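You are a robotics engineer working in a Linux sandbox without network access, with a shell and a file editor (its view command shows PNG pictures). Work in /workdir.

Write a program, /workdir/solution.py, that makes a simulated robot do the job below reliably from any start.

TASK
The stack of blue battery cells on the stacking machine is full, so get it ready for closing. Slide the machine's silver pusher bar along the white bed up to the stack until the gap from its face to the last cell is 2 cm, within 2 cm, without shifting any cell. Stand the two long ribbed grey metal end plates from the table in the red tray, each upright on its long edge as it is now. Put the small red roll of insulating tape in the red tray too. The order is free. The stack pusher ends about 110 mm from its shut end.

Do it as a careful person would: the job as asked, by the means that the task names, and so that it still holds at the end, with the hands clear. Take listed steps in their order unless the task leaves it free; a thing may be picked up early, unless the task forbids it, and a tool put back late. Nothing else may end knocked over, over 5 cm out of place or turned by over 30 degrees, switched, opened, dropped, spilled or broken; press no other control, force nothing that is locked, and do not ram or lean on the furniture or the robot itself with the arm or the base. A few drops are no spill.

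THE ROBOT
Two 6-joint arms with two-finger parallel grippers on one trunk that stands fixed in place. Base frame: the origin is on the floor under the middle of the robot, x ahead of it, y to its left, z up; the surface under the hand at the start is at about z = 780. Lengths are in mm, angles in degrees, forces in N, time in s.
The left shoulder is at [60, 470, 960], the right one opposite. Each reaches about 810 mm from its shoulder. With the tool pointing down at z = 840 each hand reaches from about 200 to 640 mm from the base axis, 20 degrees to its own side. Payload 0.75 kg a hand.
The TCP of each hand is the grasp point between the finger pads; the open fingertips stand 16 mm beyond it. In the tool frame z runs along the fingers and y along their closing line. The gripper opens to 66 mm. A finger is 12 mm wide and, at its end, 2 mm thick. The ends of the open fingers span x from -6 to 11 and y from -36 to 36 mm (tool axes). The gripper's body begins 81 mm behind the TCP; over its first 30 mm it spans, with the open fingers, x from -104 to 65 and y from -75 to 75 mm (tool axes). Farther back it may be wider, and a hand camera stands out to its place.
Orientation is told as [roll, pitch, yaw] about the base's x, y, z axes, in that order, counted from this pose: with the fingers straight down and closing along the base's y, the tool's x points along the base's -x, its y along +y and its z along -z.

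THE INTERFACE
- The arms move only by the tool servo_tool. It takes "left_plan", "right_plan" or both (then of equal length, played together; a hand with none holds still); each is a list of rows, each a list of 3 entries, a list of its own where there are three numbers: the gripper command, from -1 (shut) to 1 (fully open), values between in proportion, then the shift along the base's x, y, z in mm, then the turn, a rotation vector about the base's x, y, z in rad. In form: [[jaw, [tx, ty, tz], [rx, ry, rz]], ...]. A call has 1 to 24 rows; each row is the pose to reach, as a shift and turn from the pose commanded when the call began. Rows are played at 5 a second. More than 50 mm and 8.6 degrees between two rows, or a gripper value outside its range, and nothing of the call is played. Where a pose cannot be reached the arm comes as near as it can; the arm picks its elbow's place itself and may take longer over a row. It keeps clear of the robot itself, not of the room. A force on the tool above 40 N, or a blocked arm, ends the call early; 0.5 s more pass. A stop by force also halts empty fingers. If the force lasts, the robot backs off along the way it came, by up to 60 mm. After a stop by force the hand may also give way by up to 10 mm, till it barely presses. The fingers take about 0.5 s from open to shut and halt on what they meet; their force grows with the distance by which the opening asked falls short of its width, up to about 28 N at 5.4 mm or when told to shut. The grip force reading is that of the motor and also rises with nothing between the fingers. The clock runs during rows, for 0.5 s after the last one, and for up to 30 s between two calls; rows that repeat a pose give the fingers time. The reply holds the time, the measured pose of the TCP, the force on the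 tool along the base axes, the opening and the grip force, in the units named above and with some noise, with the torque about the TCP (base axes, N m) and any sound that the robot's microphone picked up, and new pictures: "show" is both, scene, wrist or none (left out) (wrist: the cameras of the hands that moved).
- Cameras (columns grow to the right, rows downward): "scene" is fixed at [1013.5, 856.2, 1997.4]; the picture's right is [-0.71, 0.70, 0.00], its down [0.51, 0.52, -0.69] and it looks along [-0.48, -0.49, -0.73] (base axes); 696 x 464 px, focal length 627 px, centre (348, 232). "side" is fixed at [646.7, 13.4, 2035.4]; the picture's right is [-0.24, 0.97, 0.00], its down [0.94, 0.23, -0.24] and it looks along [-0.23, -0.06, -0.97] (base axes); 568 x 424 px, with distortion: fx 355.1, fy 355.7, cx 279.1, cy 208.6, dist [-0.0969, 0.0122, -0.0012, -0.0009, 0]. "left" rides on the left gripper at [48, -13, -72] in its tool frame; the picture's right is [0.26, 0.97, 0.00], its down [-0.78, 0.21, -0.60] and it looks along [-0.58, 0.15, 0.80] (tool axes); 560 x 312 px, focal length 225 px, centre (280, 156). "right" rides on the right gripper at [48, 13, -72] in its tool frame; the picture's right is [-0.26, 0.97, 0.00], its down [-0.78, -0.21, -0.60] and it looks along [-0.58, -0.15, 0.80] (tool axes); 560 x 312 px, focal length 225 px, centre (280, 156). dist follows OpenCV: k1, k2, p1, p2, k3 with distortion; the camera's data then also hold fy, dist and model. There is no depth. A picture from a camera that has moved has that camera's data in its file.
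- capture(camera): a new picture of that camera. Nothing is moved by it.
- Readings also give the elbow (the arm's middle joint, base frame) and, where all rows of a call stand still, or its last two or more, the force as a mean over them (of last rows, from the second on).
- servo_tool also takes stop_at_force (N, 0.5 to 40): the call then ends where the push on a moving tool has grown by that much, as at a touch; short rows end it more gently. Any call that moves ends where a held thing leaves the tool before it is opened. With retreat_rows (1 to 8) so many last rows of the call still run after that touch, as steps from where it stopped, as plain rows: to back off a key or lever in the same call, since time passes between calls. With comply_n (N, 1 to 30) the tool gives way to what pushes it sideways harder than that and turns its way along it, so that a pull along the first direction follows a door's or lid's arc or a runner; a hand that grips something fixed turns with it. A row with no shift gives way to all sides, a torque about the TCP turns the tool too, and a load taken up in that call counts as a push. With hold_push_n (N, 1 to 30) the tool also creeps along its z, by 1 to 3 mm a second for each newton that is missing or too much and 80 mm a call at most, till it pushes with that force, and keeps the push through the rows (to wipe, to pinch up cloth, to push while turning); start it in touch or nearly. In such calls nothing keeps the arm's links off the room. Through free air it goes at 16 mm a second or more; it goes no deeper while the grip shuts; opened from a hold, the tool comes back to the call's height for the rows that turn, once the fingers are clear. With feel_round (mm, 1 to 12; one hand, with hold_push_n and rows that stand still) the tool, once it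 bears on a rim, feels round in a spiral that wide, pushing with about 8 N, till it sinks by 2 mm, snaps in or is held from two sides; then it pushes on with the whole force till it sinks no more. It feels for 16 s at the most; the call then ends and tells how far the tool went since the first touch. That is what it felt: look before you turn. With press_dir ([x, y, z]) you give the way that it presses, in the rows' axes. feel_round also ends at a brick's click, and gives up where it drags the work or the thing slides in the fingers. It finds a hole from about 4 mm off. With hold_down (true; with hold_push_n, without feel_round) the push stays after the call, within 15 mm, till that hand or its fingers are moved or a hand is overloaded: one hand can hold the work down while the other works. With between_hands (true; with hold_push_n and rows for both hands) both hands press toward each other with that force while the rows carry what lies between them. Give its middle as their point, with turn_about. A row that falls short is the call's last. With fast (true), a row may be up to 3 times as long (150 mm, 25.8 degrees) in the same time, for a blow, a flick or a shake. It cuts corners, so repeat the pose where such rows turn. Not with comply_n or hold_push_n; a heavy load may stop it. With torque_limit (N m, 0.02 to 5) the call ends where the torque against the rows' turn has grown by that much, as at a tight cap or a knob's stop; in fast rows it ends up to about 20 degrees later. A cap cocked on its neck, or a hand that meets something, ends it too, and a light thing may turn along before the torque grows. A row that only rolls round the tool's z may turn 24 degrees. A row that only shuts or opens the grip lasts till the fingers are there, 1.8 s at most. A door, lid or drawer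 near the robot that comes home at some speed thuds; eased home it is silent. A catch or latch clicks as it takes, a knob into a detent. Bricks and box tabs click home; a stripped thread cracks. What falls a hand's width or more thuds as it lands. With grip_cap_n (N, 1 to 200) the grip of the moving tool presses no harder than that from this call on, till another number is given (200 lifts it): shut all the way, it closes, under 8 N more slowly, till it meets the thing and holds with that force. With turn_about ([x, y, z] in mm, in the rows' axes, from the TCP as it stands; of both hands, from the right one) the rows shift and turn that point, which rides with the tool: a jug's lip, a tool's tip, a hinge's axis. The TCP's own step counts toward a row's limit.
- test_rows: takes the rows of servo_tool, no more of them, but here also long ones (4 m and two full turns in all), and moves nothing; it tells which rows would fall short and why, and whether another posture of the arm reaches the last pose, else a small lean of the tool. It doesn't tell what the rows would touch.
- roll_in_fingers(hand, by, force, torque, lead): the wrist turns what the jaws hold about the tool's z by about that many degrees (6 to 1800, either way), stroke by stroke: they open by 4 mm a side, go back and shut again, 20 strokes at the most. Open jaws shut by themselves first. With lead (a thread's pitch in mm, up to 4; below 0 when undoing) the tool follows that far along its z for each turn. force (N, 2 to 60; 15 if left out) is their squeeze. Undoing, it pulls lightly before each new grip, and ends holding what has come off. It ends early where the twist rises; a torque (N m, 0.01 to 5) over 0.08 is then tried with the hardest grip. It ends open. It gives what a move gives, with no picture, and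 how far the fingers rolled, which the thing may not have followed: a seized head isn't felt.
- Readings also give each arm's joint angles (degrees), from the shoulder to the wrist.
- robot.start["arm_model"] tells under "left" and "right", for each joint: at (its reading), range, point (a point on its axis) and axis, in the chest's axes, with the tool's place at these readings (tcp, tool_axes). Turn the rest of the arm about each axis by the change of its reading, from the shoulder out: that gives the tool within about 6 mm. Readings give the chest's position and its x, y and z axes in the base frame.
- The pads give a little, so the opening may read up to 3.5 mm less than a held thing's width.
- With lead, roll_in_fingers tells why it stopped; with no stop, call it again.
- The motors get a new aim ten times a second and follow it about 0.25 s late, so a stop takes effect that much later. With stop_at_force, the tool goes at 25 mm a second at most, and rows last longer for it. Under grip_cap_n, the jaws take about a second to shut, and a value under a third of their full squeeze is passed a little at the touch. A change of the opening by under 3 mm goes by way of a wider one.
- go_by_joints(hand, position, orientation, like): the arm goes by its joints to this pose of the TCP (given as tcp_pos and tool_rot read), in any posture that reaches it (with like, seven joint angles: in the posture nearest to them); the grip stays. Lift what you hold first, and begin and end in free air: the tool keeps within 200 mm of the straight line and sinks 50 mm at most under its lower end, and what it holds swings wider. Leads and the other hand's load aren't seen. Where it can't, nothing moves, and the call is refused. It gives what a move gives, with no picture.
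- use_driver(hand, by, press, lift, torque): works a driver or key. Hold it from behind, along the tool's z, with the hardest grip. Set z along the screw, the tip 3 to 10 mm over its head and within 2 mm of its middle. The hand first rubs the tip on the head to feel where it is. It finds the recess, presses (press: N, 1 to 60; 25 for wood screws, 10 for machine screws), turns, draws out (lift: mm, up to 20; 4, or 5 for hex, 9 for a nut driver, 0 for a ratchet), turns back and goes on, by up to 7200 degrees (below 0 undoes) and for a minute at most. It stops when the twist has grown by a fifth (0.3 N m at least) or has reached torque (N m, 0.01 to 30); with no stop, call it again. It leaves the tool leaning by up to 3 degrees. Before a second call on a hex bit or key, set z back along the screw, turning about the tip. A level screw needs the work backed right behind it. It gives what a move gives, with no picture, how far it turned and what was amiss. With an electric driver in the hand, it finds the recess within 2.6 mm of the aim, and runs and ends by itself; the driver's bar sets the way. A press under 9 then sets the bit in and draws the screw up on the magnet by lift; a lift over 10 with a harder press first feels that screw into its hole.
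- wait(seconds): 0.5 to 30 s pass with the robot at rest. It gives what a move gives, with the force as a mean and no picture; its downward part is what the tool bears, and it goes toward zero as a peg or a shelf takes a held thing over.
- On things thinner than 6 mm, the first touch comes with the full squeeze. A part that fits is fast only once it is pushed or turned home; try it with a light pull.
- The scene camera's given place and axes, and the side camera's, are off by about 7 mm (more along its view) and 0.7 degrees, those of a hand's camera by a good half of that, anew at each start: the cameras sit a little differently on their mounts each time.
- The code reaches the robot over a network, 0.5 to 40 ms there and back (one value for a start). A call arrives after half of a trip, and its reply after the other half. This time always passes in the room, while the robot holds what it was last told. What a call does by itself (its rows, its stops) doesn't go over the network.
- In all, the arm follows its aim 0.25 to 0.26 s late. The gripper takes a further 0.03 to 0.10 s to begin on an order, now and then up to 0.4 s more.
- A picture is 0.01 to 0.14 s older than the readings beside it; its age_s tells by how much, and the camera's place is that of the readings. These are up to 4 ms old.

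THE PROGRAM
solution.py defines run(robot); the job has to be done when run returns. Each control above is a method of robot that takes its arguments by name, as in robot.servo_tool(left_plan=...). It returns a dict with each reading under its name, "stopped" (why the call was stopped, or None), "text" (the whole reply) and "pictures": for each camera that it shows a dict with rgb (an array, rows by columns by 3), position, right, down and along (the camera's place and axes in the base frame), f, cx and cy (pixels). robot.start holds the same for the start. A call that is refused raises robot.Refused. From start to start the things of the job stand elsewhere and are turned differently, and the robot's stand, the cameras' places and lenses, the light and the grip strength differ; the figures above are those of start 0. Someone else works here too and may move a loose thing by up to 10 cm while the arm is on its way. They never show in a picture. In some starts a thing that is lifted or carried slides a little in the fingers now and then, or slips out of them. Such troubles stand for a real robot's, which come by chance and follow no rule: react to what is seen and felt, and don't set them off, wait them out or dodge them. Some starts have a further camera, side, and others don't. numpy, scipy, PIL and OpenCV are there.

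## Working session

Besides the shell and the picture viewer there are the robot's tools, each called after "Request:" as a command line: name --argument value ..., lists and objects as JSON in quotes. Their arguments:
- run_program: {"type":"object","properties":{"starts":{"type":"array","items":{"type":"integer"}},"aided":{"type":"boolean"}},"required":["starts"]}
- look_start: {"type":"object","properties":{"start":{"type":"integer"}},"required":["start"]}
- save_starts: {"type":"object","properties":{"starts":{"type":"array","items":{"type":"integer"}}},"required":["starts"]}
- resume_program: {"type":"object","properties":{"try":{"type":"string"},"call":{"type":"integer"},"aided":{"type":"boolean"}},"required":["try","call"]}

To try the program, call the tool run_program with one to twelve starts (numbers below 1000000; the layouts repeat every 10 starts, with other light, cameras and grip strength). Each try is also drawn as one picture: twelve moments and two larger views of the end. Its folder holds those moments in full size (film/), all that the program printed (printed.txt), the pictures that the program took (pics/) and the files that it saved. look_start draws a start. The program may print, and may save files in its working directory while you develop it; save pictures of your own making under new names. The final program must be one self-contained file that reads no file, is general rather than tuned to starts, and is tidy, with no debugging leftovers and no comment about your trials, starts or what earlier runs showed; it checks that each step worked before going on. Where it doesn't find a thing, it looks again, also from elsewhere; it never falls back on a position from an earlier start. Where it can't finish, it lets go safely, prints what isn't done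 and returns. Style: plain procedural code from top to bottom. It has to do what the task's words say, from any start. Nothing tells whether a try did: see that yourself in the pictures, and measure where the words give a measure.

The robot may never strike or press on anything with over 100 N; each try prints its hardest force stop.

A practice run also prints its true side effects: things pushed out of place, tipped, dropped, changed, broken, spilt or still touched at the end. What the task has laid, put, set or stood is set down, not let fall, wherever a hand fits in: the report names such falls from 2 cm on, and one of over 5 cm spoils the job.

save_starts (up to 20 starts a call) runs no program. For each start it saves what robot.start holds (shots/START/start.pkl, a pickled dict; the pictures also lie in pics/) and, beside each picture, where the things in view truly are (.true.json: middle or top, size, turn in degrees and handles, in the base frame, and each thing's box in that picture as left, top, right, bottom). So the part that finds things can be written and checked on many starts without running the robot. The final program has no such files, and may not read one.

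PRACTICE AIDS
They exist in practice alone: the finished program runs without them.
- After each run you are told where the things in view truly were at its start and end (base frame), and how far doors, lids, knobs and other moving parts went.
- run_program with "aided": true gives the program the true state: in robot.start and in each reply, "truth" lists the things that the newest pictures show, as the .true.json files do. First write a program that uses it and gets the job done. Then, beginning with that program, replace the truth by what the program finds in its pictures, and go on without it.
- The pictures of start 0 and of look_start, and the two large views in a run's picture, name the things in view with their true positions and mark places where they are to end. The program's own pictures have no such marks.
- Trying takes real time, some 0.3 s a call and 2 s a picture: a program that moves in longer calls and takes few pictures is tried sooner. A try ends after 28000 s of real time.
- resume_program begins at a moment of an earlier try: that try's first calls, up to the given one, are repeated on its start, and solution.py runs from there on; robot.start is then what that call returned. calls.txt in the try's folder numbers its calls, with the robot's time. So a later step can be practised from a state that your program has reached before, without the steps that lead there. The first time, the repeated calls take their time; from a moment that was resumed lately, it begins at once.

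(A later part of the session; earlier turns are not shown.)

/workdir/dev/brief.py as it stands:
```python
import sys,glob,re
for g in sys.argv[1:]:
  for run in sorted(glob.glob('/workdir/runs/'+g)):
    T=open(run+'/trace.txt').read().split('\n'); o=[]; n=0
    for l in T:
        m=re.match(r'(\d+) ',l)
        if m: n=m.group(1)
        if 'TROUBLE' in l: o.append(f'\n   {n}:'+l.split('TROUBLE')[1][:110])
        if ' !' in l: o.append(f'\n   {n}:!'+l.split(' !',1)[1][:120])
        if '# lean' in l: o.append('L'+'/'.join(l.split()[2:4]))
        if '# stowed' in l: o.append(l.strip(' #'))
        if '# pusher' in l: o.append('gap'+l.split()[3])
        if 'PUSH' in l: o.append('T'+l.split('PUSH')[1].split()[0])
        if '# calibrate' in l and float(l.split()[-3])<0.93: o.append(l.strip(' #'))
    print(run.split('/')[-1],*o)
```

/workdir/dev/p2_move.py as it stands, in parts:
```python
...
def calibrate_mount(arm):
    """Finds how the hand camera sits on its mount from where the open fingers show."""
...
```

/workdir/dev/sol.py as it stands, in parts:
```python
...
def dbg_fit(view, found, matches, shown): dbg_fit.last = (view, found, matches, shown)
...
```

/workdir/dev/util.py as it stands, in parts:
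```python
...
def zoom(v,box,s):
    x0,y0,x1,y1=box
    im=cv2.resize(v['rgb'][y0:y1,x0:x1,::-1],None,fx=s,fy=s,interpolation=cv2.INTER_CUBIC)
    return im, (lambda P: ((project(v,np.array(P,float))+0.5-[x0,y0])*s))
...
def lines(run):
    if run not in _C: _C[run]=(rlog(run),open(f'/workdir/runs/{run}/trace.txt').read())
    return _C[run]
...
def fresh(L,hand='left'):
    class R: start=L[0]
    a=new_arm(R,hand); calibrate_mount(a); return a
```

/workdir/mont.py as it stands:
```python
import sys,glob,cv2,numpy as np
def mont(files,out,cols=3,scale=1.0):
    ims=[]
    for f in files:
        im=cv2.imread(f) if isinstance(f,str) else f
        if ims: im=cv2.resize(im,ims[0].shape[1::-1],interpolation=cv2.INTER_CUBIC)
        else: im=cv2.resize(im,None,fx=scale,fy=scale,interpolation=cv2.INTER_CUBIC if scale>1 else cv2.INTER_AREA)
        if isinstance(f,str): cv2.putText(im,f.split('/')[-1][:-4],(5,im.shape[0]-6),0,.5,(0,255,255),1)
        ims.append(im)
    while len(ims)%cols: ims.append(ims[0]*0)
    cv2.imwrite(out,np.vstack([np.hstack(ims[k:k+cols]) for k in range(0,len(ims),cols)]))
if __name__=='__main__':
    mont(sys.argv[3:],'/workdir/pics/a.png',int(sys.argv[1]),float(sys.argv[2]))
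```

Request:
run_program --starts '[100,101,102,103,104,105,106,107,108,109,112,118]' --aided true

```text
start 100: the program ran to its end; ended at 263 s after 252 calls; force stops 0; side effects: none; picture: runs/011_start100/film.png
truly, at the start (base frame, mm): stack pusher middle [788.0, 301.0, 899.0], slid to -150.0 (shut 90.0, open -500.0); ribbed end plate middle [274.0, 424.0, 816.0], turned 6.0 degrees; reject tray middle [395.0, 106.0, 805.0], turned 172.0 degrees; ribbed end plate middle [353.0, 400.0, 816.0], turned 0.0 degrees; insulating tape middle [390.0, -147.0, 789.0], turned 17.0 degrees; busbar middle [425.0, 563.0, 787.0], turned -87.0 degrees; stack press button middle [560.0, -485.0, 832.0], slid to -0.0 (shut 0.0, open 5.0); pusher back button middle [560.0, -430.0, 832.0], slid to -0.0 (shut 0.0, open 5.0); cell call button middle [560.0, -540.0, 832.0], slid to -0.0 (shut 0.0, open 5.0); busbar middle [473.0, 563.0, 787.0], turned -91.0 degrees; clamp switch middle [560.0, -608.0, 838.0], turned to -45.0 degrees (shut -45.0, open 45.0); busbar middle [425.0, 619.0, 787.0], turned -93.0 degrees
truly, at the end (base frame, mm): stack pusher middle [788.0, 168.0, 899.0], slid to -16.8 (shut 90.0, open -500.0); ribbed end plate middle [401.0, 167.0, 820.0], turned 79.0 degrees; reject tray middle [394.0, 105.0, 805.0], turned 172.0 degrees; ribbed end plate middle [393.0, 112.0, 820.0], turned 79.0 degrees; insulating tape middle [288.0, 70.0, 793.0], turned 56.0 degrees; busbar middle [425.0, 563.0, 787.0], turned -87.0 degrees; pusher back button middle [560.0, -430.0, 832.0], slid to -0.0 (shut 0.0, open 5.0); busbar middle [473.0, 563.0, 787.0], turned -91.0 degrees; stack press button middle [560.0, -485.0, 832.0], slid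 to -0.0 (shut 0.0, open 5.0); busbar middle [425.0, 619.0, 787.0], turned -93.0 degrees; cell call button middle [560.0, -540.0, 832.0], slid to -0.0 (shut 0.0, open 5.0); busbar tray middle [450.0, 620.0, 790.0], turned -90.0 degrees; busbar middle [473.0, 619.0, 787.0], turned -94.0 degrees; clamp switch middle [560.0, -608.0, 838.0], turned to -45.0 degrees (shut -45.0, open 45.0); busbar middle [425.0, 675.0, 787.0], turned -94.0 degrees; busbar middle [473.0, 675.0, 787.0], turned -89.0 degrees
truly, parts that move: stack pusher slides from 90 (shut) to -500 (open) mm: -150 at the start, -150 to -16.8 on the way, -16.8 at the end; stack press button slides from 0 (shut) to 5 (open) mm: -0 at the start, -0 to -0 on the way, -0 at the end; pusher back button slides from 0 (shut) to 5 (open) mm: -0 at the start, -0 to -0 on the way, -0 at the end; cell call button slides from 0 (shut) to 5 (open) mm: -0 at the start, -0 to -0 on the way, -0 at the end; clamp switch turns from -45 (shut) to 45 (open) degrees: -45 at the start, -45 to -45 on the way, -45 at the end; main switch turns from -90 (shut) to 0 (open) degrees: 0 at the start, 0 to 0 on the way, 0 at the end; hold-down clamp slides from 0 (shut) to 10 (open) mm: -0 at the start, -0 to -0 on the way, -0 at the end

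start 101: the program ran to its end; ended at 239 s after 215 calls; force stops 0; side effects: none; picture: runs/011_start101/film.png
truly, at the start (base frame, mm): stack pusher middle [788.0, 301.0, 899.0], slid to -150.0 (shut 90.0, open -500.0); ribbed end plate middle [283.0, 400.0, 816.0], turned 0.0 degrees; reject tray middle [345.0, 70.0, 805.0], turned -90.0 degrees; ribbed end plate middle [353.0, 400.0, 816.0], turned 0.0 degrees; insulating tape middle [364.0, -160.0, 789.0], turned -127.0 degrees; stack press button middle [560.0, -485.0, 832.0], slid to -0.0 (shut 0.0, open 5.0); pusher back button middle [560.0, -430.0, 832.0], slid to -0.0 (shut 0.0, open 5.0); cell call button middle [560.0, -540.0, 832.0], slid to -0.0 (shut 0.0, open 5.0); busbar middle [425.0, 563.0, 787.0], turned -87.0 degrees; clamp switch middle [560.0, -608.0, 838.0], turned to -45.0 degrees (shut -45.0, open 45.0); busbar middle [473.0, 563.0, 787.0], turned -91.0 degrees
truly, at the end (base frame, mm): stack pusher middle [788.0, 172.0, 899.0], slid to -21.1 (shut 90.0, open -500.0); ribbed end plate middle [275.0, 71.0, 820.0], turned -2.0 degrees; reject tray middle [345.0, 70.0, 805.0], turned -90.0 degrees; ribbed end plate middle [333.0, 70.0, 820.0], turned -1.0 degrees; insulating tape middle [397.0, -31.0, 793.0], turned -117.0 degrees; busbar middle [425.0, 563.0, 787.0], turned -87.0 degrees; pusher back button middle [560.0, -430.0, 832.0], slid to -0.0 (shut 0.0, open 5.0); busbar middle [473.0, 563.0, 787.0], turned -91.0 degrees; stack press button middle [560.0, -485.0, 832.0], slid to -0.0 (shut 0.0, open 5.0); busbar middle [425.0, 619.0, 787.0], turned -93.0 degrees; cell call button middle [560.0, -540.0, 832.0], slid to -0.0 (shut 0.0, open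 5.0); busbar tray middle [450.0, 620.0, 790.0], turned -90.0 degrees; busbar middle [473.0, 619.0, 787.0], turned -94.0 degrees; clamp switch middle [560.0, -608.0, 838.0], turned to -45.0 degrees (shut -45.0, open 45.0); busbar middle [425.0, 675.0, 787.0], turned -94.0 degrees; busbar middle [473.0, 675.0, 787.0], turned -89.0 degrees
truly, parts that move: stack pusher slides from 90 (shut) to -500 (open) mm: -150 at the start, -150 to -21.1 on the way, -21.1 at the end; stack press button slides from 0 (shut) to 5 (open) mm: -0 at the start, -0 to -0 on the way, -0 at the end; pusher back button slides from 0 (shut) to 5 (open) mm: -0 at the start, -0 to -0 on the way, -0 at the end; cell call button slides from 0 (shut) to 5 (open) mm: -0 at the start, -0 to -0 on the way, -0 at the end; clamp switch turns from -45 (shut) to 45 (open) degrees: -45 at the start, -45 to -45 on the way, -45 at the end; hold-down clamp slides from 0 (shut) to 10 (open) mm: -0 at the start, -0 to -0 on the way, -0 at the end

start 102: the program ran to its end; ended at 248 s after 230 calls; force stops 0; side effects: none; picture: runs/011_start102/film.png
truly, at the start (base frame, mm): stack pusher middle [788.0, 301.0, 899.0], slid to -150.0 (shut 90.0, open -500.0); ribbed end plate middle [283.0, 400.0, 816.0], turned 0.0 degrees; reject tray middle [345.0, 70.0, 805.0], turned -90.0 degrees; ribbed end plate middle [336.0, 416.0, 816.0], turned 174.0 degrees; insulating tape middle [355.0, -207.0, 789.0], turned 117.0 degrees; stack press button middle [560.0, -485.0, 832.0], slid to -0.0 (shut 0.0, open 5.0); pusher back button middle [560.0, -430.0, 832.0], slid to -0.0 (shut 0.0, open 5.0); cell call button middle [560.0, -540.0, 832.0], slid to -0.0 (shut 0.0,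 open 5.0); clamp switch middle [560.0, -608.0, 838.0], turned to -45.0 degrees (shut -45.0, open 45.0); busbar middle [425.0, 563.0, 787.0], turned -87.0 degrees
truly, at the end (base frame, mm): stack pusher middle [788.0, 172.0, 899.0], slid to -20.9 (shut 90.0, open -500.0); ribbed end plate middle [277.0, 71.0, 820.0], turned -1.0 degrees; reject tray middle [345.0, 70.0, 805.0], turned -90.0 degrees; ribbed end plate middle [333.0, 68.0, 820.0], turned 179.0 degrees; insulating tape middle [399.0, -29.0, 793.0], turned 157.0 degrees; busbar middle [425.0, 563.0, 787.0], turned -87.0 degrees; pusher back button middle [560.0, -430.0, 832.0], slid to -0.0 (shut 0.0, open 5.0); busbar middle [473.0, 563.0, 787.0], turned -91.0 degrees; stack press button middle [560.0, -485.0, 832.0], slid to -0.0 (shut 0.0, open 5.0); busbar middle [425.0, 619.0, 787.0], turned -93.0 degrees; cell call button middle [560.0, -540.0, 832.0], slid to -0.0 (shut 0.0, open 5.0); busbar tray middle [450.0, 620.0, 790.0], turned -90.0 degrees; busbar middle [473.0, 619.0, 787.0], turned -94.0 degrees; clamp switch middle [560.0, -608.0, 838.0], turned to -45.0 degrees (shut -45.0, open 45.0); busbar middle [425.0, 675.0, 787.0], turned -94.0 degrees; busbar middle [473.0, 675.0, 787.0], turned -89.0 degrees
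truly, parts that move: stack pusher slides from 90 (shut) to -500 (open) mm: -150 at the start, -150 to -20.9 on the way, -20.9 at the end; stack press button slides from 0 (shut) to 5 (open) mm: -0 at the start, -0 to -0 on the way, -0 at the end; pusher back button slides from 0 (shut) to 5 (open) mm: -0 at the start, -0 to -0 on the way, -0 at the end; cell call button slides from 0 (shut) to 5 (open) mm: -0 at the start, -0 to -0 on the way, -0 at the end; clamp switch turns from -45 (shut) to 45 (open) degrees: -45 at the start, -45 to -45 on the way, -45 at the end; hold-down clamp slides from 0 (shut) to 10 (open) mm: -0 at the start, -0 to -0 on the way, -0 at the end

start 103: the program ran to its end; ended at 228 s after 198 calls; force stops 0; side effects: none; picture: runs/011_start103/film.png
truly, at the start (base frame, mm): stack pusher middle [788.0, 301.0, 899.0], slid to -150.0 (shut 90.0, open -500.0); ribbed end plate middle [283.0, 400.0, 816.0], turned 0.0 degrees; reject tray middle [393.0, 94.0, 805.0], turned -171.0 degrees; ribbed end plate middle [441.0, 383.0, 816.0], turned -140.0 degrees; insulating tape middle [361.0, -123.0, 789.0], turned -130.0 degrees; stack press button middle [560.0, -485.0, 832.0], slid to -0.0 (shut 0.0, open 5.0); pusher back button middle [560.0, -430.0, 832.0], slid to -0.0 (shut 0.0, open 5.0); cell call button middle [560.0, -540.0, 832.0], slid to -0.0 (shut 0.0, open 5.0); clamp switch middle [560.0, -608.0, 838.0], turned to -45.0 degrees (shut -45.0, open 45.0)
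truly, at the end (base frame, mm): stack pusher middle [788.0, 169.0, 899.0], slid to -18.3 (shut 90.0, open -500.0); ribbed end plate middle [381.0, 161.0, 820.0], turned 98.0 degrees; reject tray middle [393.0, 94.0, 805.0], turned -172.0 degrees; ribbed end plate middle [389.0, 105.0, 820.0], turned -82.0 degrees; insulating tape middle [361.0, -123.0, 789.0], turned -130.0 degrees; busbar middle [425.0, 563.0, 787.0], turned -87.0 degrees; pusher back button middle [560.0, -430.0, 832.0], slid to -0.0 (shut 0.0, open 5.0); busbar middle [473.0, 563.0, 787.0], turned -91.0 degrees; stack press button middle [560.0, -485.0, 832.0], slid to -0.0 (shut 0.0, open 5.0); busbar middle [425.0, 619.0, 787.0], turned -93.0 degrees; cell call button middle [560.0, -540.0, 832.0], slid to -0.0 (shut 0.0, open 5.0); busbar tray middle [450.0, 620.0, 790.0], turned -90.0 degrees; busbar middle [473.0, 619.0, 787.0], turned -94.0 degrees; clamp switch middle [560.0, -608.0, 838.0], turned to -45.0 degrees (shut -45.0, open 45.0); busbar middle [425.0, 675.0, 787.0], turned -94.0 degrees; busbar middle [473.0, 675.0, 787.0], turned -89.0 degrees
truly, parts that move: stack pusher slides from 90 (shut) to -500 (open) mm: -150 at the start, -150.1 to -18.3 on the way, -18.3 at the end; stack press button slides from 0 (shut) to 5 (open) mm: -0 at the start, -0 to -0 on the way, -0 at the end; pusher back button slides from 0 (shut) to 5 (open) mm: -0 at the start, -0 to -0 on the way, -0 at the end; cell call button slides from 0 (shut) to 5 (open) mm: -0 at the start, -0 to -0 on the way, -0 at the end; clamp switch turns from -45 (shut) to 45 (open) degrees: -45 at the start, -45 to -45 on the way, -45 at the end; middle cupboard left door turns from 0 (shut) to 110 (open) degrees: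 0 at the start, 0 to 0 on the way, 0 at the end; hold-down clamp slides from 0 (shut) to 10 (open) mm: -0 at the start, -0 to -0 on the way, -0 at the end
Not done: putting the tape in the tray (the right camera does not show the fingers clearly).

start 104: the program ran to its end; ended at 258 s after 228 calls; force stops 0; side effects: none; picture: runs/011_start104/film.png
truly, at the start (base frame, mm): stack pusher middle [788.0, 351.0, 899.0], slid to -150.0 (shut 90.0, open -500.0); ribbed end plate middle [311.0, 429.0, 816.0], turned -7.0 degrees; reject tray middle [412.0, 111.0, 805.0], turned -7.0 degrees; ribbed end plate middle [383.0, 394.0, 816.0], turned 5.0 degrees; insulating tape middle [337.0, -216.0, 789.0], turned 175.0 degrees; main switch middle [325.0, -757.0, 852.0], turned to 0.0 degrees (shut -90.0, open 0.0); cell call button middle [560.0, -490.0, 832.0], slid to -0.0 (shut 0.0, open 5.0); stack press button middle [560.0, -435.0, 832.0], slid to -0.0 (shut 0.0, open 5.0); clamp switch middle [560.0, -558.0, 838.0], turned to -45.0 degrees (shut -45.0, open 45.0); pusher back button middle [560.0, -380.0, 832.0], slid to -0.0 (shut 0.0, open 5.0)
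truly, at the end (base frame, mm): stack pusher middle [788.0, 220.0, 899.0], slid to -19.3 (shut 90.0, open -500.0); ribbed end plate middle [418.0, 189.0, 820.0], turned 83.0 degrees; reject tray middle [412.0, 115.0, 805.0], turned -7.0 degrees; ribbed end plate middle [413.0, 130.0, 820.0], turned 83.0 degrees; insulating tape middle [354.0, 72.0, 793.0], turned -155.0 degrees; stack press button middle [560.0, -435.0, 832.0], slid to -0.0 (shut 0.0, open 5.0); cell call button middle [560.0, -490.0, 832.0], slid to -0.0 (shut 0.0, open 5.0); pusher back button middle [560.0, -380.0, 832.0], slid to -0.0 (shut 0.0, open 5.0); busbar middle [425.0, 613.0, 787.0], turned -87.0 degrees; clamp switch middle [560.0, -558.0, 838.0], turned to -45.0 degrees (shut -45.0, open 45.0); main switch middle [325.0, -757.0, 852.0], turned to 0.0 degrees (shut -90.0, open 0.0); busbar middle [473.0, 613.0, 787.0], turned -91.0 degrees; busbar middle [425.0, 669.0, 787.0], turned -93.0 degrees; busbar tray middle [450.0, 670.0, 790.0], turned -90.0 degrees; busbar middle [473.0, 669.0, 787.0], turned -94.0 degrees
truly, parts that move: stack pusher slides from 90 (shut) to -500 (open) mm: -150 at the start, -150.1 to -19.3 on the way, -19.3 at the end; main switch turns from -90 (shut) to 0 (open) degrees: 0 at the start, 0 to 0 on the way, 0 at the end; cell call button slides from 0 (shut) to 5 (open) mm: -0 at the start, -0 to -0 on the way, -0 at the end; stack press button slides from 0 (shut) to 5 (open) mm: -0 at the start, -0 to -0 on the way, -0 at the end; clamp switch turns from -45 (shut) to 45 (open) degrees: -45 at the start, -45 to -45 on the way, -45 at the end; pusher back button slides from 0 (shut) to 5 (open) mm: -0 at the start, -0 to -0 on the way, -0 at the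 end

start 105: the program ran to its end; ended at 254 s after 226 calls; force stops 0; side effects: none; picture: runs/011_start105/film.png
truly, at the start (base frame, mm): stack pusher middle [788.0, 351.0, 899.0], slid to -150.0 (shut 90.0, open -500.0); ribbed end plate middle [283.0, 450.0, 816.0], turned 0.0 degrees; reject tray middle [417.0, 54.0, 805.0], turned -5.0 degrees; ribbed end plate middle [353.0, 450.0, 816.0], turned 0.0 degrees; insulating tape middle [331.0, -140.0, 789.0], turned -1.0 degrees; busbar middle [425.0, 613.0, 787.0], turned -87.0 degrees; busbar middle [473.0, 613.0, 787.0], turned -91.0 degrees; cell call button middle [560.0, -490.0, 832.0], slid to -0.0 (shut 0.0, open 5.0); stack press button middle [560.0, -435.0, 832.0], slid to -0.0 (shut 0.0, open 5.0); main switch middle [325.0, -757.0, 852.0], turned to 0.0 degrees (shut -90.0, open 0.0); clamp switch middle [560.0, -558.0, 838.0], turned to -45.0 degrees (shut -45.0, open 45.0); pusher back button middle [560.0, -380.0, 832.0], slid to -0.0 (shut 0.0, open 5.0); busbar middle [425.0, 669.0, 787.0], turned -93.0 degrees; busbar tray middle [450.0, 670.0, 790.0], turned -90.0 degrees
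truly, at the end (base frame, mm): stack pusher middle [788.0, 223.0, 899.0], slid to -22.3 (shut 90.0, open -500.0); ribbed end plate middle [421.0, 125.0, 820.0], turned 86.0 degrees; reject tray middle [417.0, 53.0, 805.0], turned -5.0 degrees; ribbed end plate middle [413.0, 68.0, 820.0], turned 86.0 degrees; insulating tape middle [310.0, 11.0, 793.0], turned 40.0 degrees; stack press button middle [560.0, -435.0, 832.0], slid to -0.0 (shut 0.0, open 5.0); pusher back button middle [560.0, -380.0, 832.0], slid to -0.0 (shut 0.0, open 5.0); cell call button middle [560.0, -490.0, 832.0], slid to -0.0 (shut 0.0, open 5.0); busbar middle [425.0, 613.0, 787.0], turned -87.0 degrees; clamp switch middle [560.0, -558.0, 838.0], turned to -45.0 degrees (shut -45.0, open 45.0); main switch middle [325.0, -757.0, 852.0], turned to 0.0 degrees (shut -90.0, open 0.0); busbar middle [473.0, 613.0, 787.0], turned -91.0 degrees; busbar middle [425.0, 669.0, 787.0], turned -93.0 degrees; busbar tray middle [450.0, 670.0, 790.0], turned -90.0 degrees; busbar middle [473.0, 669.0, 787.0], turned -94.0 degrees
truly, parts that move: stack pusher slides from 90 (shut) to -500 (open) mm: -150 at the start, -150.1 to -22.3 on the way, -22.3 at the end; cell call button slides from 0 (shut) to 5 (open) mm: -0 at the start, -0 to -0 on the way, -0 at the end; stack press button slides from 0 (shut) to 5 (open) mm: -0 at the start, -0 to -0 on the way, -0 at the end; main switch turns from -90 (shut) to 0 (open) degrees: 0 at the start, 0 to 0 on the way, 0 at the end; clamp switch turns from -45 (shut) to 45 (open) degrees: -45 at the start, -45 to -45 on the way, -45 at the end; pusher back button slides from 0 (shut) to 5 (open) mm: -0 at the start, -0 to -0 on the way, -0 at the end

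start 106: the program ran to its end; ended at 248 s after 234 calls; force stops 0; side effects: none; picture: runs/011_start106/film.png
truly, at the start (base frame, mm): stack pusher middle [788.0, 301.0, 899.0], slid to -150.0 (shut 90.0, open -500.0); ribbed end plate middle [274.0, 456.0, 816.0], turned -4.0 degrees; reject tray middle [371.0, 45.0, 805.0], turned 173.0 degrees; ribbed end plate middle [353.0, 410.0, 816.0], turned 1.0 degrees; insulating tape middle [333.0, -157.0, 789.0], turned 129.0 degrees; stack press button middle [560.0, -485.0, 832.0], slid to -0.0 (shut 0.0, open 5.0); pusher back button middle [560.0, -430.0, 832.0], slid to -0.0 (shut 0.0, open 5.0); cell call button middle [560.0, -540.0, 832.0], slid to -0.0 (shut 0.0, open 5.0); clamp switch middle [560.0, -608.0, 838.0], turned to -45.0 degrees (shut -45.0, open 45.0)
truly, at the end (base frame, mm): stack pusher middle [788.0, 169.0, 899.0], slid to -17.6 (shut 90.0, open -500.0); ribbed end plate middle [378.0, 114.0, 820.0], turned 80.0 degrees; reject tray middle [371.0, 45.0, 805.0], turned 173.0 degrees; ribbed end plate middle [369.0, 58.0, 820.0], turned 80.0 degrees; insulating tape middle [265.0, 3.0, 793.0], turned 162.0 degrees; busbar middle [425.0, 563.0, 787.0], turned -87.0 degrees; pusher back button middle [560.0, -430.0, 832.0], slid to -0.0 (shut 0.0, open 5.0); stack press button middle [560.0, -485.0, 832.0], slid to -0.0 (shut 0.0, open 5.0); busbar middle [473.0, 563.0, 787.0], turned -91.0 degrees; busbar middle [425.0, 619.0, 787.0], turned -93.0 degrees; cell call button middle [560.0, -540.0, 832.0], slid to -0.0 (shut 0.0, open 5.0); busbar tray middle [450.0, 620.0, 790.0], turned -90.0 degrees; busbar middle [473.0, 619.0, 787.0], turned -94.0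 degrees; clamp switch middle [560.0, -608.0, 838.0], turned to -45.0 degrees (shut -45.0, open 45.0); busbar middle [425.0, 675.0, 787.0], turned -94.0 degrees; busbar middle [473.0, 675.0, 787.0], turned -89.0 degrees
truly, parts that move: stack pusher slides from 90 (shut) to -500 (open) mm: -150 at the start, -150 to -17.6 on the way, -17.6 at the end; stack press button slides from 0 (shut) to 5 (open) mm: -0 at the start, -0 to -0 on the way, -0 at the end; pusher back button slides from 0 (shut) to 5 (open) mm: -0 at the start, -0 to -0 on the way, -0 at the end; cell call button slides from 0 (shut) to 5 (open) mm: -0 at the start, -0 to -0 on the way, -0 at the end; clamp switch turns from -45 (shut) to 45 (open) degrees: -45 at the start, -45 to -45 on the way, -45 at the end; middle cupboard left door turns from 0 (shut) to 110 (open) degrees: 0 at the start, 0 to 0 on the way, 0 at the end; hold-down clamp slides from 0 (shut) to 10 (open) mm: -0 at the start, -0 to -0 on the way, -0 at the end

start 107: the program ran to its end; ended at 255 s after 233 calls; force stops 0; side effects: none; picture: runs/011_start107/film.png
truly, at the start (base frame, mm): stack pusher middle [788.0, 301.0, 899.0], slid to -150.0 (shut 90.0, open -500.0); ribbed end plate middle [283.0, 400.0, 816.0], turned 0.0 degrees; reject tray middle [400.0, 52.0, 805.0], turned 165.0 degrees; ribbed end plate middle [353.0, 400.0, 816.0], turned 0.0 degrees; insulating tape middle [287.0, -191.0, 789.0], turned 50.0 degrees; busbar middle [425.0, 563.0, 787.0], turned -87.0 degrees; busbar middle [473.0, 563.0, 787.0], turned -91.0 degrees; stack press button middle [560.0, -485.0, 832.0], slid to -0.0 (shut 0.0, open 5.0); pusher back button middle [560.0, -430.0, 832.0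], slid to -0.0 (shut 0.0, open 5.0); cell call button middle [560.0, -540.0, 832.0], slid to -0.0 (shut 0.0, open 5.0); busbar middle [425.0, 619.0, 787.0], turned -93.0 degrees; clamp switch middle [560.0, -608.0, 838.0], turned to -45.0 degrees (shut -45.0, open 45.0); busbar tray middle [450.0, 620.0, 790.0], turned -90.0 degrees; busbar middle [473.0, 619.0, 787.0], turned -94.0 degrees
truly, at the end (base frame, mm): stack pusher middle [788.0, 173.0, 899.0], slid to -22.2 (shut 90.0, open -500.0); ribbed end plate middle [417.0, 122.0, 820.0], turned 76.0 degrees; reject tray middle [400.0, 52.0, 805.0], turned 165.0 degrees; ribbed end plate middle [402.0, 67.0, 820.0], turned 76.0 degrees; insulating tape middle [287.0, 28.0, 793.0], turned 80.0 degrees; busbar middle [425.0, 563.0, 787.0], turned -87.0 degrees; pusher back button middle [560.0, -430.0, 832.0], slid to -0.0 (shut 0.0, open 5.0); stack press button middle [560.0, -485.0, 832.0], slid to -0.0 (shut 0.0, open 5.0); busbar middle [473.0, 563.0, 787.0], turned -91.0 degrees; busbar middle [425.0, 619.0, 787.0], turned -93.0 degrees; cell call button middle [560.0, -540.0, 832.0], slid to -0.0 (shut 0.0, open 5.0); busbar tray middle [450.0, 620.0, 790.0], turned -90.0 degrees; busbar middle [473.0, 619.0, 787.0], turned -94.0 degrees; clamp switch middle [560.0, -608.0, 838.0], turned to -45.0 degrees (shut -45.0, open 45.0); busbar middle [425.0, 675.0, 787.0], turned -94.0 degrees; busbar middle [473.0, 675.0, 787.0], turned -89.0 degrees
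truly, parts that move: stack pusher slides from 90 (shut) to -500 (open) mm: -150 at the start, -150.2 to -22.2 on the way, -22.2 at the end; stack press button slides from 0 (shut) to 5 (open) mm: -0 at the start, -0 to -0 on the way, -0 at the end; pusher back button slides from 0 (shut) to 5 (open) mm: -0 at the start, -0 to -0 on the way, -0 at the end; cell call button slides from 0 (shut) to 5 (open) mm: -0 at the start, -0 to -0 on the way, -0 at the end; clamp switch turns from -45 (shut) to 45 (open) degrees: -45 at the start, -45 to -45 on the way, -45 at the end; hold-down clamp slides from 0 (shut) to 10 (open) mm: -0 at the start, -0 to -0 on the way, -0 at the end

start 108: the program ran to its end; ended at 273 s after 257 calls; force stops 0; side effects: none; picture: runs/011_start108/film.png
truly, at the start (base frame, mm): stack pusher middle [788.0, 301.0, 899.0], slid to -150.0 (shut 90.0, open -500.0); ribbed end plate middle [274.0, 424.0, 816.0], turned 8.0 degrees; reject tray middle [387.0, 65.0, 805.0], turned -156.0 degrees; ribbed end plate middle [353.0, 400.0, 816.0], turned 0.0 degrees; insulating tape middle [265.0, -142.0, 789.0], turned 1.0 degrees; busbar middle [425.0, 563.0, 787.0], turned -87.0 degrees; busbar middle [473.0, 563.0, 787.0], turned -91.0 degrees; busbar middle [425.0, 619.0, 787.0], turned -93.0 degrees; busbar tray middle [450.0, 620.0, 790.0], turned -90.0 degrees; busbar middle [473.0, 619.0, 787.0], turned -94.0 degrees; busbar middle [425.0, 675.0, 787.0], turned -94.0 degrees; stack press button middle [560.0, -485.0, 832.0], slid to -0.0 (shut 0.0, open 5.0); pusher back button middle [560.0, -430.0, 832.0], slid to -0.0 (shut 0.0, open 5.0); cell call button middle [560.0, -540.0, 832.0], slid to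 -0.0 (shut 0.0, open 5.0); busbar middle [473.0, 675.0, 787.0], turned -89.0 degrees; clamp switch middle [560.0, -608.0, 838.0], turned to -45.0 degrees (shut -45.0, open 45.0)
truly, at the end (base frame, mm): stack pusher middle [788.0, 175.0, 899.0], slid to -23.6 (shut 90.0, open -500.0); ribbed end plate middle [365.0, 118.0, 820.0], turned -63.0 degrees; reject tray middle [387.0, 65.0, 805.0], turned -156.0 degrees; ribbed end plate middle [388.0, 70.0, 820.0], turned -64.0 degrees; insulating tape middle [316.0, -21.0, 793.0], turned -24.0 degrees; busbar middle [425.0, 563.0, 787.0], turned -87.0 degrees; pusher back button middle [560.0, -430.0, 832.0], slid to -0.0 (shut 0.0, open 5.0); stack press button middle [560.0, -485.0, 832.0], slid to -0.0 (shut 0.0, open 5.0); cell call button middle [560.0, -540.0, 832.0], slid to -0.0 (shut 0.0, open 5.0); busbar middle [473.0, 563.0, 787.0], turned -91.0 degrees; busbar middle [425.0, 619.0, 787.0], turned -93.0 degrees; clamp switch middle [560.0, -608.0, 838.0], turned to -45.0 degrees (shut -45.0, open 45.0); busbar tray middle [450.0, 620.0, 790.0], turned -90.0 degrees; busbar middle [473.0, 619.0, 787.0], turned -94.0 degrees; busbar middle [425.0, 675.0, 787.0], turned -94.0 degrees; main switch middle [325.0, -807.0, 852.0], turned to 0.0 degrees (shut -90.0, open 0.0)
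truly, parts that move: stack pusher slides from 90 (shut) to -500 (open) mm: -150 at the start, -150.1 to -23.6 on the way, -23.6 at the end; stack press button slides from 0 (shut) to 5 (open) mm: -0 at the start, -0 to -0 on the way, -0 at the end; pusher back button slides from 0 (shut) to 5 (open) mm: -0 at the start, -0 to -0 on the way, -0 at the end; cell call button slides from 0 (shut) to 5 (open) mm: -0 at the start, -0 to -0 on the way, -0 at the end; clamp switch turns from -45 (shut) to 45 (open) degrees: -45 at the start, -45 to -45 on the way, -45 at the end; middle cupboard right door turns from 0 (shut) to 110 (open) degrees: 0 at the start, 0 to 0 on the way, 0 at the end; middle cupboard left door turns from 0 (shut) to 110 (open) degrees: 0 at the start, 0 to 0 on the way, 0 at the end; main switch turns from -90 (shut) to 0 (open) degrees: 0 at the start, 0 to 0 on the way, 0 at the end

start 109: the program ran to its end; ended at 253 s after 231 calls; force stops 0; side effects: none; picture: runs/011_start109/film.png
truly, at the start (base frame, mm): stack pusher middle [788.0, 301.0, 899.0], slid to -150.0 (shut 90.0, open -500.0); ribbed end plate middle [274.0, 387.0, 816.0], turned -177.0 degrees; reject tray middle [404.0, 22.0, 805.0], turned 19.0 degrees; ribbed end plate middle [354.0, 354.0, 816.0], turned -11.0 degrees; insulating tape middle [367.0, -217.0, 789.0], turned 77.0 degrees; stack press button middle [560.0, -485.0, 832.0], slid to -0.0 (shut 0.0, open 5.0); pusher back button middle [560.0, -430.0, 832.0], slid to -0.0 (shut 0.0, open 5.0); cell call button middle [560.0, -540.0, 832.0], slid to -0.0 (shut 0.0, open 5.0); clamp switch middle [560.0, -608.0, 838.0], turned to -45.0 degrees (shut -45.0, open 45.0)
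truly, at the end (base frame, mm): stack pusher middle [788.0, 171.0, 899.0], slid to -19.6 (shut 90.0, open -500.0); ribbed end plate middle [381.0, 82.0, 820.0], turned 108.0 degrees; reject tray middle [404.0, 21.0, 805.0], turned 19.0 degrees; ribbed end plate middle [398.0, 31.0, 820.0], turned -72.0 degrees; insulating tape middle [326.0, -60.0, 793.0], turned 68.0 degrees; busbar middle [425.0, 563.0, 787.0], turned -87.0 degrees; pusher back button middle [560.0, -430.0, 832.0], slid to -0.0 (shut 0.0, open 5.0); stack press button middle [560.0, -485.0, 832.0], slid to -0.0 (shut 0.0, open 5.0); busbar middle [473.0, 563.0, 787.0], turned -91.0 degrees; busbar middle [425.0, 619.0, 787.0], turned -93.0 degrees; cell call button middle [560.0, -540.0, 832.0], slid to -0.0 (shut 0.0, open 5.0); busbar tray middle [450.0, 620.0, 790.0], turned -90.0 degrees; busbar middle [473.0, 619.0, 787.0], turned -94.0 degrees; clamp switch middle [560.0, -608.0, 838.0], turned to -45.0 degrees (shut -45.0, open 45.0); busbar middle [425.0, 675.0, 787.0], turned -94.0 degrees; busbar middle [473.0, 675.0, 787.0], turned -89.0 degrees
truly, parts that move: stack pusher slides from 90 (shut) to -500 (open) mm: -150 at the start, -150 to -19.6 on the way, -19.6 at the end; stack press button slides from 0 (shut) to 5 (open) mm: -0 at the start, -0 to -0 on the way, -0 at the end; pusher back button slides from 0 (shut) to 5 (open) mm: -0 at the start, -0 to -0 on the way, -0 at the end; cell call button slides from 0 (shut) to 5 (open) mm: -0 at the start, -0 to -0 on the way, -0 at the end; clamp switch turns from -45 (shut) to 45 (open) degrees: -45 at the start, -45 to -45 on the way, -45 at the end; middle cupboard left door turns from 0 (shut) to 110 (open) degrees: 0 at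 the start, 0 to 0 on the way, 0 at the end; hold-down clamp slides from 0 (shut) to 10 (open) mm: -0 at the start, -0 to -0 on the way, -0 at the end

start 112: the program ran to its end; ended at 252 s after 236 calls; force stops 0; side effects: none; picture: runs/011_start112/film.png
truly, at the start (base frame, mm): stack pusher middle [788.0, 301.0, 899.0], slid to -150.0 (shut 90.0, open -500.0); ribbed end plate middle [283.0, 400.0, 816.0], turned 0.0 degrees; reject tray middle [345.0, 70.0, 805.0], turned -90.0 degrees; ribbed end plate middle [336.0, 416.0, 816.0], turned 174.0 degrees; insulating tape middle [355.0, -207.0, 789.0], turned 117.0 degrees; stack press button middle [560.0, -485.0, 832.0], slid to -0.0 (shut 0.0, open 5.0); pusher back button middle [560.0, -430.0, 832.0], slid to -0.0 (shut 0.0, open 5.0); cell call button middle [560.0, -540.0, 832.0], slid to -0.0 (shut 0.0, open 5.0); clamp switch middle [560.0, -608.0, 838.0], turned to -45.0 degrees (shut -45.0, open 45.0)
truly, at the end (base frame, mm): stack pusher middle [788.0, 170.0, 899.0], slid to -18.6 (shut 90.0, open -500.0); ribbed end plate middle [277.0, 69.0, 820.0], turned -1.0 degrees; reject tray middle [345.0, 70.0, 805.0], turned -90.0 degrees; ribbed end plate middle [335.0, 67.0, 820.0], turned 180.0 degrees; insulating tape middle [398.0, -31.0, 793.0], turned 158.0 degrees; busbar middle [425.0, 563.0, 787.0], turned -87.0 degrees; pusher back button middle [560.0, -430.0, 832.0], slid to -0.0 (shut 0.0, open 5.0); stack press button middle [560.0, -485.0, 832.0], slid to -0.0 (shut 0.0, open 5.0); busbar middle [473.0, 563.0, 787.0], turned -91.0 degrees; busbar middle [425.0, 619.0, 787.0], turned -93.0 degrees; cell call button middle [560.0, -540.0,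 832.0], slid to -0.0 (shut 0.0, open 5.0); busbar tray middle [450.0, 620.0, 790.0], turned -90.0 degrees; busbar middle [473.0, 619.0, 787.0], turned -94.0 degrees; clamp switch middle [560.0, -608.0, 838.0], turned to -45.0 degrees (shut -45.0, open 45.0); busbar middle [425.0, 675.0, 787.0], turned -94.0 degrees; busbar middle [473.0, 675.0, 787.0], turned -89.0 degrees
truly, parts that move: stack pusher slides from 90 (shut) to -500 (open) mm: -150 at the start, -150 to -18.6 on the way, -18.6 at the end; stack press button slides from 0 (shut) to 5 (open) mm: -0 at the start, -0 to -0 on the way, -0 at the end; pusher back button slides from 0 (shut) to 5 (open) mm: -0 at the start, -0 to -0 on the way, -0 at the end; cell call button slides from 0 (shut) to 5 (open) mm: -0 at the start, -0 to -0 on the way, -0 at the end; clamp switch turns from -45 (shut) to 45 (open) degrees: -45 at the start, -45 to -45 on the way, -45 at the end; hold-down clamp slides from 0 (shut) to 10 (open) mm: -0 at the start, -0 to -0 on the way, -0 at the end

start 118: the program ran to its end; ended at 261 s after 230 calls; force stops 0; side effects: none; picture: runs/011_start118/film.png
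truly, at the start (base frame, mm): stack pusher middle [788.0, 301.0, 899.0], slid to -150.0 (shut 90.0, open -500.0); ribbed end plate middle [274.0, 424.0, 816.0], turned 8.0 degrees; reject tray middle [387.0, 65.0, 805.0], turned -156.0 degrees; ribbed end plate middle [353.0, 400.0, 816.0], turned 0.0 degrees; insulating tape middle [265.0, -142.0, 789.0], turned 1.0 degrees; busbar middle [425.0, 563.0, 787.0], turned -87.0 degrees; busbar middle [473.0, 563.0, 787.0], turned -91.0 degrees; busbar middle [425.0, 619.0, 787.0], turned -93.0 degrees; stack press button middle [560.0, -485.0, 832.0], slid to -0.0 (shut 0.0, open 5.0); pusher back button middle [560.0, -430.0, 832.0], slid to -0.0 (shut 0.0, open 5.0); busbar tray middle [450.0, 620.0, 790.0], turned -90.0 degrees; cell call button middle [560.0, -540.0, 832.0], slid to -0.0 (shut 0.0, open 5.0); busbar middle [473.0, 619.0, 787.0], turned -94.0 degrees; clamp switch middle [560.0, -608.0, 838.0], turned to -45.0 degrees (shut -45.0, open 45.0); busbar middle [425.0, 675.0, 787.0], turned -94.0 degrees
truly, at the end (base frame, mm): stack pusher middle [788.0, 173.0, 899.0], slid to -22.2 (shut 90.0, open -500.0); ribbed end plate middle [362.0, 121.0, 820.0], turned -64.0 degrees; reject tray middle [387.0, 65.0, 805.0], turned -156.0 degrees; ribbed end plate middle [383.0, 70.0, 820.0], turned -65.0 degrees; insulating tape middle [314.0, -25.0, 793.0], turned -28.0 degrees; busbar middle [425.0, 563.0, 787.0], turned -87.0 degrees; pusher back button middle [560.0, -430.0, 832.0], slid to -0.0 (shut 0.0, open 5.0); stack press button middle [560.0, -485.0, 832.0], slid to -0.0 (shut 0.0, open 5.0); busbar middle [473.0, 563.0, 787.0], turned -91.0 degrees; cell call button middle [560.0, -540.0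, 832.0], slid to -0.0 (shut 0.0, open 5.0); busbar middle [425.0, 619.0, 787.0], turned -93.0 degrees; busbar tray middle [450.0, 620.0, 790.0], turned -90.0 degrees; busbar middle [473.0, 619.0, 787.0], turned -94.0 degrees; clamp switch middle [560.0, -608.0, 838.0], turned to -45.0 degrees (shut -45.0, open 45.0); busbar middle [425.0, 675.0, 787.0], turned -94.0 degrees; busbar middle [473.0, 675.0, 787.0], turned -89.0 degrees
truly, parts that move: stack pusher slides from 90 (shut) to -500 (open) mm: -150 at the start, -150.1 to -22.2 on the way, -22.2 at the end; stack press button slides from 0 (shut) to 5 (open) mm: -0 at the start, -0 to -0 on the way, -0 at the end; pusher back button slides from 0 (shut) to 5 (open) mm: -0 at the start, -0 to -0 on the way, -0 at the end; cell call button slides from 0 (shut) to 5 (open) mm: -0 at the start, -0 to -0 on the way, -0 at the end; clamp switch turns from -45 (shut) to 45 (open) degrees: -45 at the start, -45 to -45 on the way, -45 at the end; middle cupboard right door turns from 0 (shut) to 110 (open) degrees: 0 at the start, 0 to 0 on the way, 0 at the end; middle cupboard left door turns from 0 (shut) to 110 (open) degrees: 0 at the start, 0 to 0 on the way, 0 at the end; main switch turns from -90 (shut) to 0 (open) degrees: 0 at the start, 0 to 0 on the way, 0 at the end
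```

```bash
cd /workdir && python3 dev/brief.py '011_*'; grep -h mount runs/011_start103/trace.txt; grep -h mount runs/01[01]*/trace.txt | awk '{print $NF}' | sort | tr '\n' ' '; ls shots; cd dev; cat > t22.py <<'E'
from util import *
L,T=lines('011_start103')
ims=[]
for i in [k for k in range(len(L)) if 'right' in L[k]['pictures']][:2]:
    a=fresh(L,'right'); a['reply']=L[i]; calibrate_mount(a)
    v,found,matches,shown=sol.dbg_fit.last
    im,f=zoom(v,(130,60,430,230),3)
    for p,m in zip(found,matches): cv2.circle(im,tuple(((p+0.5-[130,60])*3).round().astype(int).tolist()),1,(0,255,0) if m else (0,0,255),-1)
    ims.append(im)
mont(ims,'/workdir/pics/a.png',2,1)
E
python3 t22.py
```

```text
011_start100 
   12: stow_tape the tape has moved stowed L-1.04/-4.33 L-0.41/-0.93 L-0.44/1.56 stowed [0.56 7.9 2.9] L-0.47/-3.19 L-0.33/-0.40 L-0.75/0.23 stowed [0.49 65.5 2.7] [0.28 8.2 2.4] T-150.0 gap150.0 T-75.6 gap76.7 T-16.8 gap17.3
011_start101 stowed L0.36/-3.44 L0.02/-1.00 L0.45/2.87 stowed [-0.14 10.4 3.5] L-0.19/-0.94 L0.17/-1.91 L0.40/2.47 stowed [-0.13 9.9 3.8] [0.96 69.2 4.2] T-150.0 gap149.1 T-77.9 gap75.4 T-21.1 gap23.0
011_start102 stowed L0.72/0.99 L0.18/-1.58 L0.13/3.15 stowed [-2.6 10.1 2.9] L0.33/-1.86 L0.97/-6.38 L0.82/4.28 stowed [-3.0 9.9 2.8] [1.8 67.7 2.6] T-150.0 gap149.1 T-76.6 gap76.0 T-20.9 gap21.0
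011_start103 
   4: stow_tape the right camera does not show the fingers clearly 
   8: stow_tape the right camera does not show the fingers clearly 
   12: stow_tape the right camera does not show the fingers clearly 
   16: stow_tape the right camera does not show the fingers clearly 
   20: stow_tape the right camera does not show the fingers clearly 
   24: stow_tape the right camera does not show the fingers clearly 
   28: stow_tape the right camera does not show the fingers clearly stowed L0.39/-2.15 L0.14/-1.05 L-0.60/1.10 stowed [0.30 11.7 2.9] L0.28/-1.24 L0.23/-1.65 L-1.16/0.79 stowed [0.09 69.6 2.9] [0.54 11.9 2.4] T-150.0 gap153.0 T-81.1 gap81.4 T-18.3 gap17.6
011_start104 stowed L-0.15/-0.46 L-0.04/-0.54 L-1.28/-2.58 stowed [2.7 16.6 2.0] L-0.20/-2.88 L0.06/-1.15 L-1.34/-2.79 calibrate left [413.6 122.0 780.3 173.4 -0.93 0.41 1.0] 0.83 0.91 18 stowed [4.0 14.0 2.4] [1.6 74.8 2.1] T-150.0 gap143.4 T-150.0 gap151.1 T-78.4 gap77.7 T-19.3 gap17.9
011_start105 stowed L-0.68/-1.62 L-0.02/-0.33 L-1.09/-0.23 stowed [1.4 15.3 3.1] L-0.07/-2.14 L0.39/-1.47 L-1.33/-0.71 calibrate left [417.1 59.1 778.7 175.8 -2.4 2.2 1.9] 0.84 0.90 14 stowed [2.9 15.8 2.5] [5.6 74.1 3.1] T-150.0 gap6.5 T-150.0 gap151.9 T-80.2 gap79.8 T-22.3 gap22.8
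011_start106 stowed L-0.85/-6.44 L-0.19/-0.58 L-1.02/0.63 stowed [-0.48 15.2 3.1] L-1.33/-4.70 L-0.21/-2.26 L-0.80/0.25 stowed [-0.26 15.0 3.1] [2.0 73.9 2.8] T-150.0 gap148.0 T-76.2 gap76.0 T-17.6 gap19.1
011_start107 stowed L-0.65/-4.62 L-0.02/0.22 L-0.78/0.47 stowed [2.4 16.8 2.6] L-0.82/-4.87 L-0.04/-0.90 L-0.89/0.10 calibrate left [399.7 53.3 779.4 165.8 -1.5 2.4 3.1] 0.85 0.85 11 stowed [1.2 16.6 2.8] [1.5 75.2 2.8] T-150.0 gap152.0 T-83.0 gap82.6 T-22.2 gap24.5
011_start108 
   21: stow_tape the tape is not between the fingers stowed L-1.38/0.19 L-1.41/-4.51 L0.05/0.68 stowed [5.4 2.4 1.6] L-1.26/-6.92 L-1.02/-3.86 L-0.38/1.70 stowed [5.3 2.3 2.0] [3.0 56.4 1.6] T-150.0 gap153.1 T-83.9 gap84.9 
   252:!stopped in row 6 (left hand): the held thing left the tool; the commanded pose is now the measured one T-23.6 gap28.5
011_start109 stowed L-1.41/-4.09 L-1.09/-4.63 L0.45/1.38 stowed [1.3 7.4 1.9] L-1.25/-1.66 L-1.11/-3.66 L0.61/0.84 stowed [1.6 6.6 1.9] [1.4 63.1 2.7] T-150.0 gap148.8 T-80.3 gap79.0 T-19.6 gap20.3
011_start112 stowed L0.89/-2.84 L0.44/-1.44 L0.14/2.60 stowed [-3.7 8.9 2.9] L0.39/-1.02 L0.30/-1.68 L0.13/2.22 stowed [-1.8 68.4 2.8] [-3.0 9.1 2.7] T-150.0 gap151.0 T-77.6 gap77.0 T-18.6 gap22.5
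011_start118 stowed L-1.25/-4.14 L-1.17/-2.83 L-0.63/-2.03 stowed [0.63 6.8 3.7] L-0.93/-4.75 L-1.11/-3.36 L-0.84/-1.15 stowed [2.6 63.1 3.4] [1.4 6.4 3.7] T-150.0 gap151.6 T-83.5 gap84.0 T-22.2 gap25.4
   # mount left [-0.39 3.0 0.64] 0.90
   # mount right [-4.3 -2.4 3.0] 0.68
   # mount right [-4.3 -2.5 3.4] 0.57
   # mount right [-4.4 -2.5 3.2] 0.57
   # mount right [-4.5 -2.9 4.1] 0.63
   # mount right [-4.4 -2.6 3.7] 0.60
   # mount right [-6.4 -6.1 11.0] 0.60
   # mount right [-4.5 -2.6 3.7] 0.61
   # mount right [-4.3 -2.6 3.7] 0.58
0.57 0.57 0.58 0.60 0.60 0.61 0.63 0.68 0.68 0.69 0.83 0.87 0.87 0.88 0.88 0.88 0.89 0.89 0.89 0.89 0.89 0.90 0.90 0.90 0.90 0.92 0.92 0.92 0.92 0.92 0.92 0.92 0.93 0.93 0.93 0.94 0.94 0.95 0.95 0.95 0.96 0.96 0.96 0.98 0.98 0.98 0.99 1.00 1.00 0
1
10
11
12
13
14
15
16
17
18
19
2
3
4
5
6
7
8
9
```

View /workdir/pics/a.png

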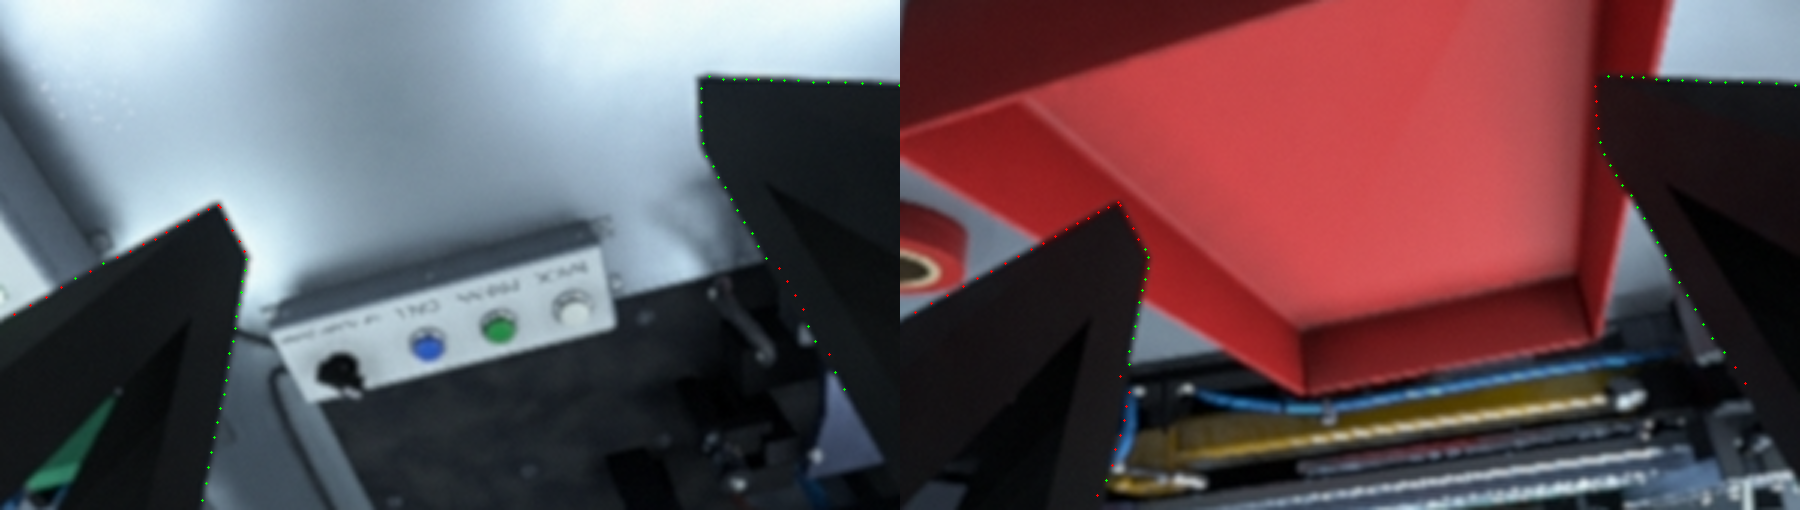

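Request:
save_starts --starts '[200,201,202,203,204,205,206,207,208,209,210,211,212,213,214,215,216,217,218,219]'

```text
shots/200: start.pkl, pics/000_scene.true.json, pics/000_right.true.json, pics/000_left.true.json, pics/000_side.true.json
shots/201: start.pkl, pics/000_scene.true.json, pics/000_right.true.json, pics/000_left.true.json, pics/000_side.true.json
shots/202: start.pkl, pics/000_scene.true.json, pics/000_right.true.json, pics/000_left.true.json, pics/000_side.true.json
shots/203: start.pkl, pics/000_scene.true.json, pics/000_right.true.json, pics/000_left.true.json, pics/000_side.true.json
shots/204: start.pkl, pics/000_scene.true.json, pics/000_right.true.json, pics/000_left.true.json, pics/000_side.true.json
shots/205: start.pkl, pics/000_scene.true.json, pics/000_right.true.json, pics/000_left.true.json, pics/000_side.true.json
shots/206: start.pkl, pics/000_scene.true.json, pics/000_right.true.json, pics/000_left.true.json, pics/000_side.true.json
shots/207: start.pkl, pics/000_scene.true.json, pics/000_right.true.json, pics/000_left.true.json, pics/000_side.true.json
shots/208: start.pkl, pics/000_scene.true.json, pics/000_right.true.json, pics/000_left.true.json, pics/000_side.true.json
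shots/209: start.pkl, pics/000_scene.true.json, pics/000_right.true.json, pics/000_left.true.json, pics/000_side.true.json
shots/210: start.pkl, pics/000_scene.true.json, pics/000_right.true.json, pics/000_left.true.json, pics/000_side.true.json
shots/211: start.pkl, pics/000_scene.true.json, pics/000_right.true.json, pics/000_left.true.json, pics/000_side.true.json
shots/212: start.pkl, pics/000_scene.true.json, pics/000_right.true.json, pics/000_left.true.json, pics/000_side.true.json
shots/213: start.pkl, pics/000_scene.true.json, pics/000_right.true.json, pics/000_left.true.json, pics/000_side.true.json
shots/214: start.pkl, pics/000_scene.true.json, pics/000_right.true.json, pics/000_left.true.json, pics/000_side.true.json
shots/215: start.pkl, pics/000_scene.true.json, pics/000_right.true.json, pics/000_left.true.json, pics/000_side.true.json
shots/216: start.pkl, pics/000_scene.true.json, pics/000_right.true.json, pics/000_left.true.json, pics/000_side.true.json
shots/217: start.pkl, pics/000_scene.true.json, pics/000_right.true.json, pics/000_left.true.json, pics/000_side.true.json
shots/218: start.pkl, pics/000_scene.true.json, pics/000_right.true.json, pics/000_left.true.json, pics/000_side.true.json
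shots/219: start.pkl, pics/000_scene.true.json, pics/000_right.true.json, pics/000_left.true.json, pics/000_side.true.json
```

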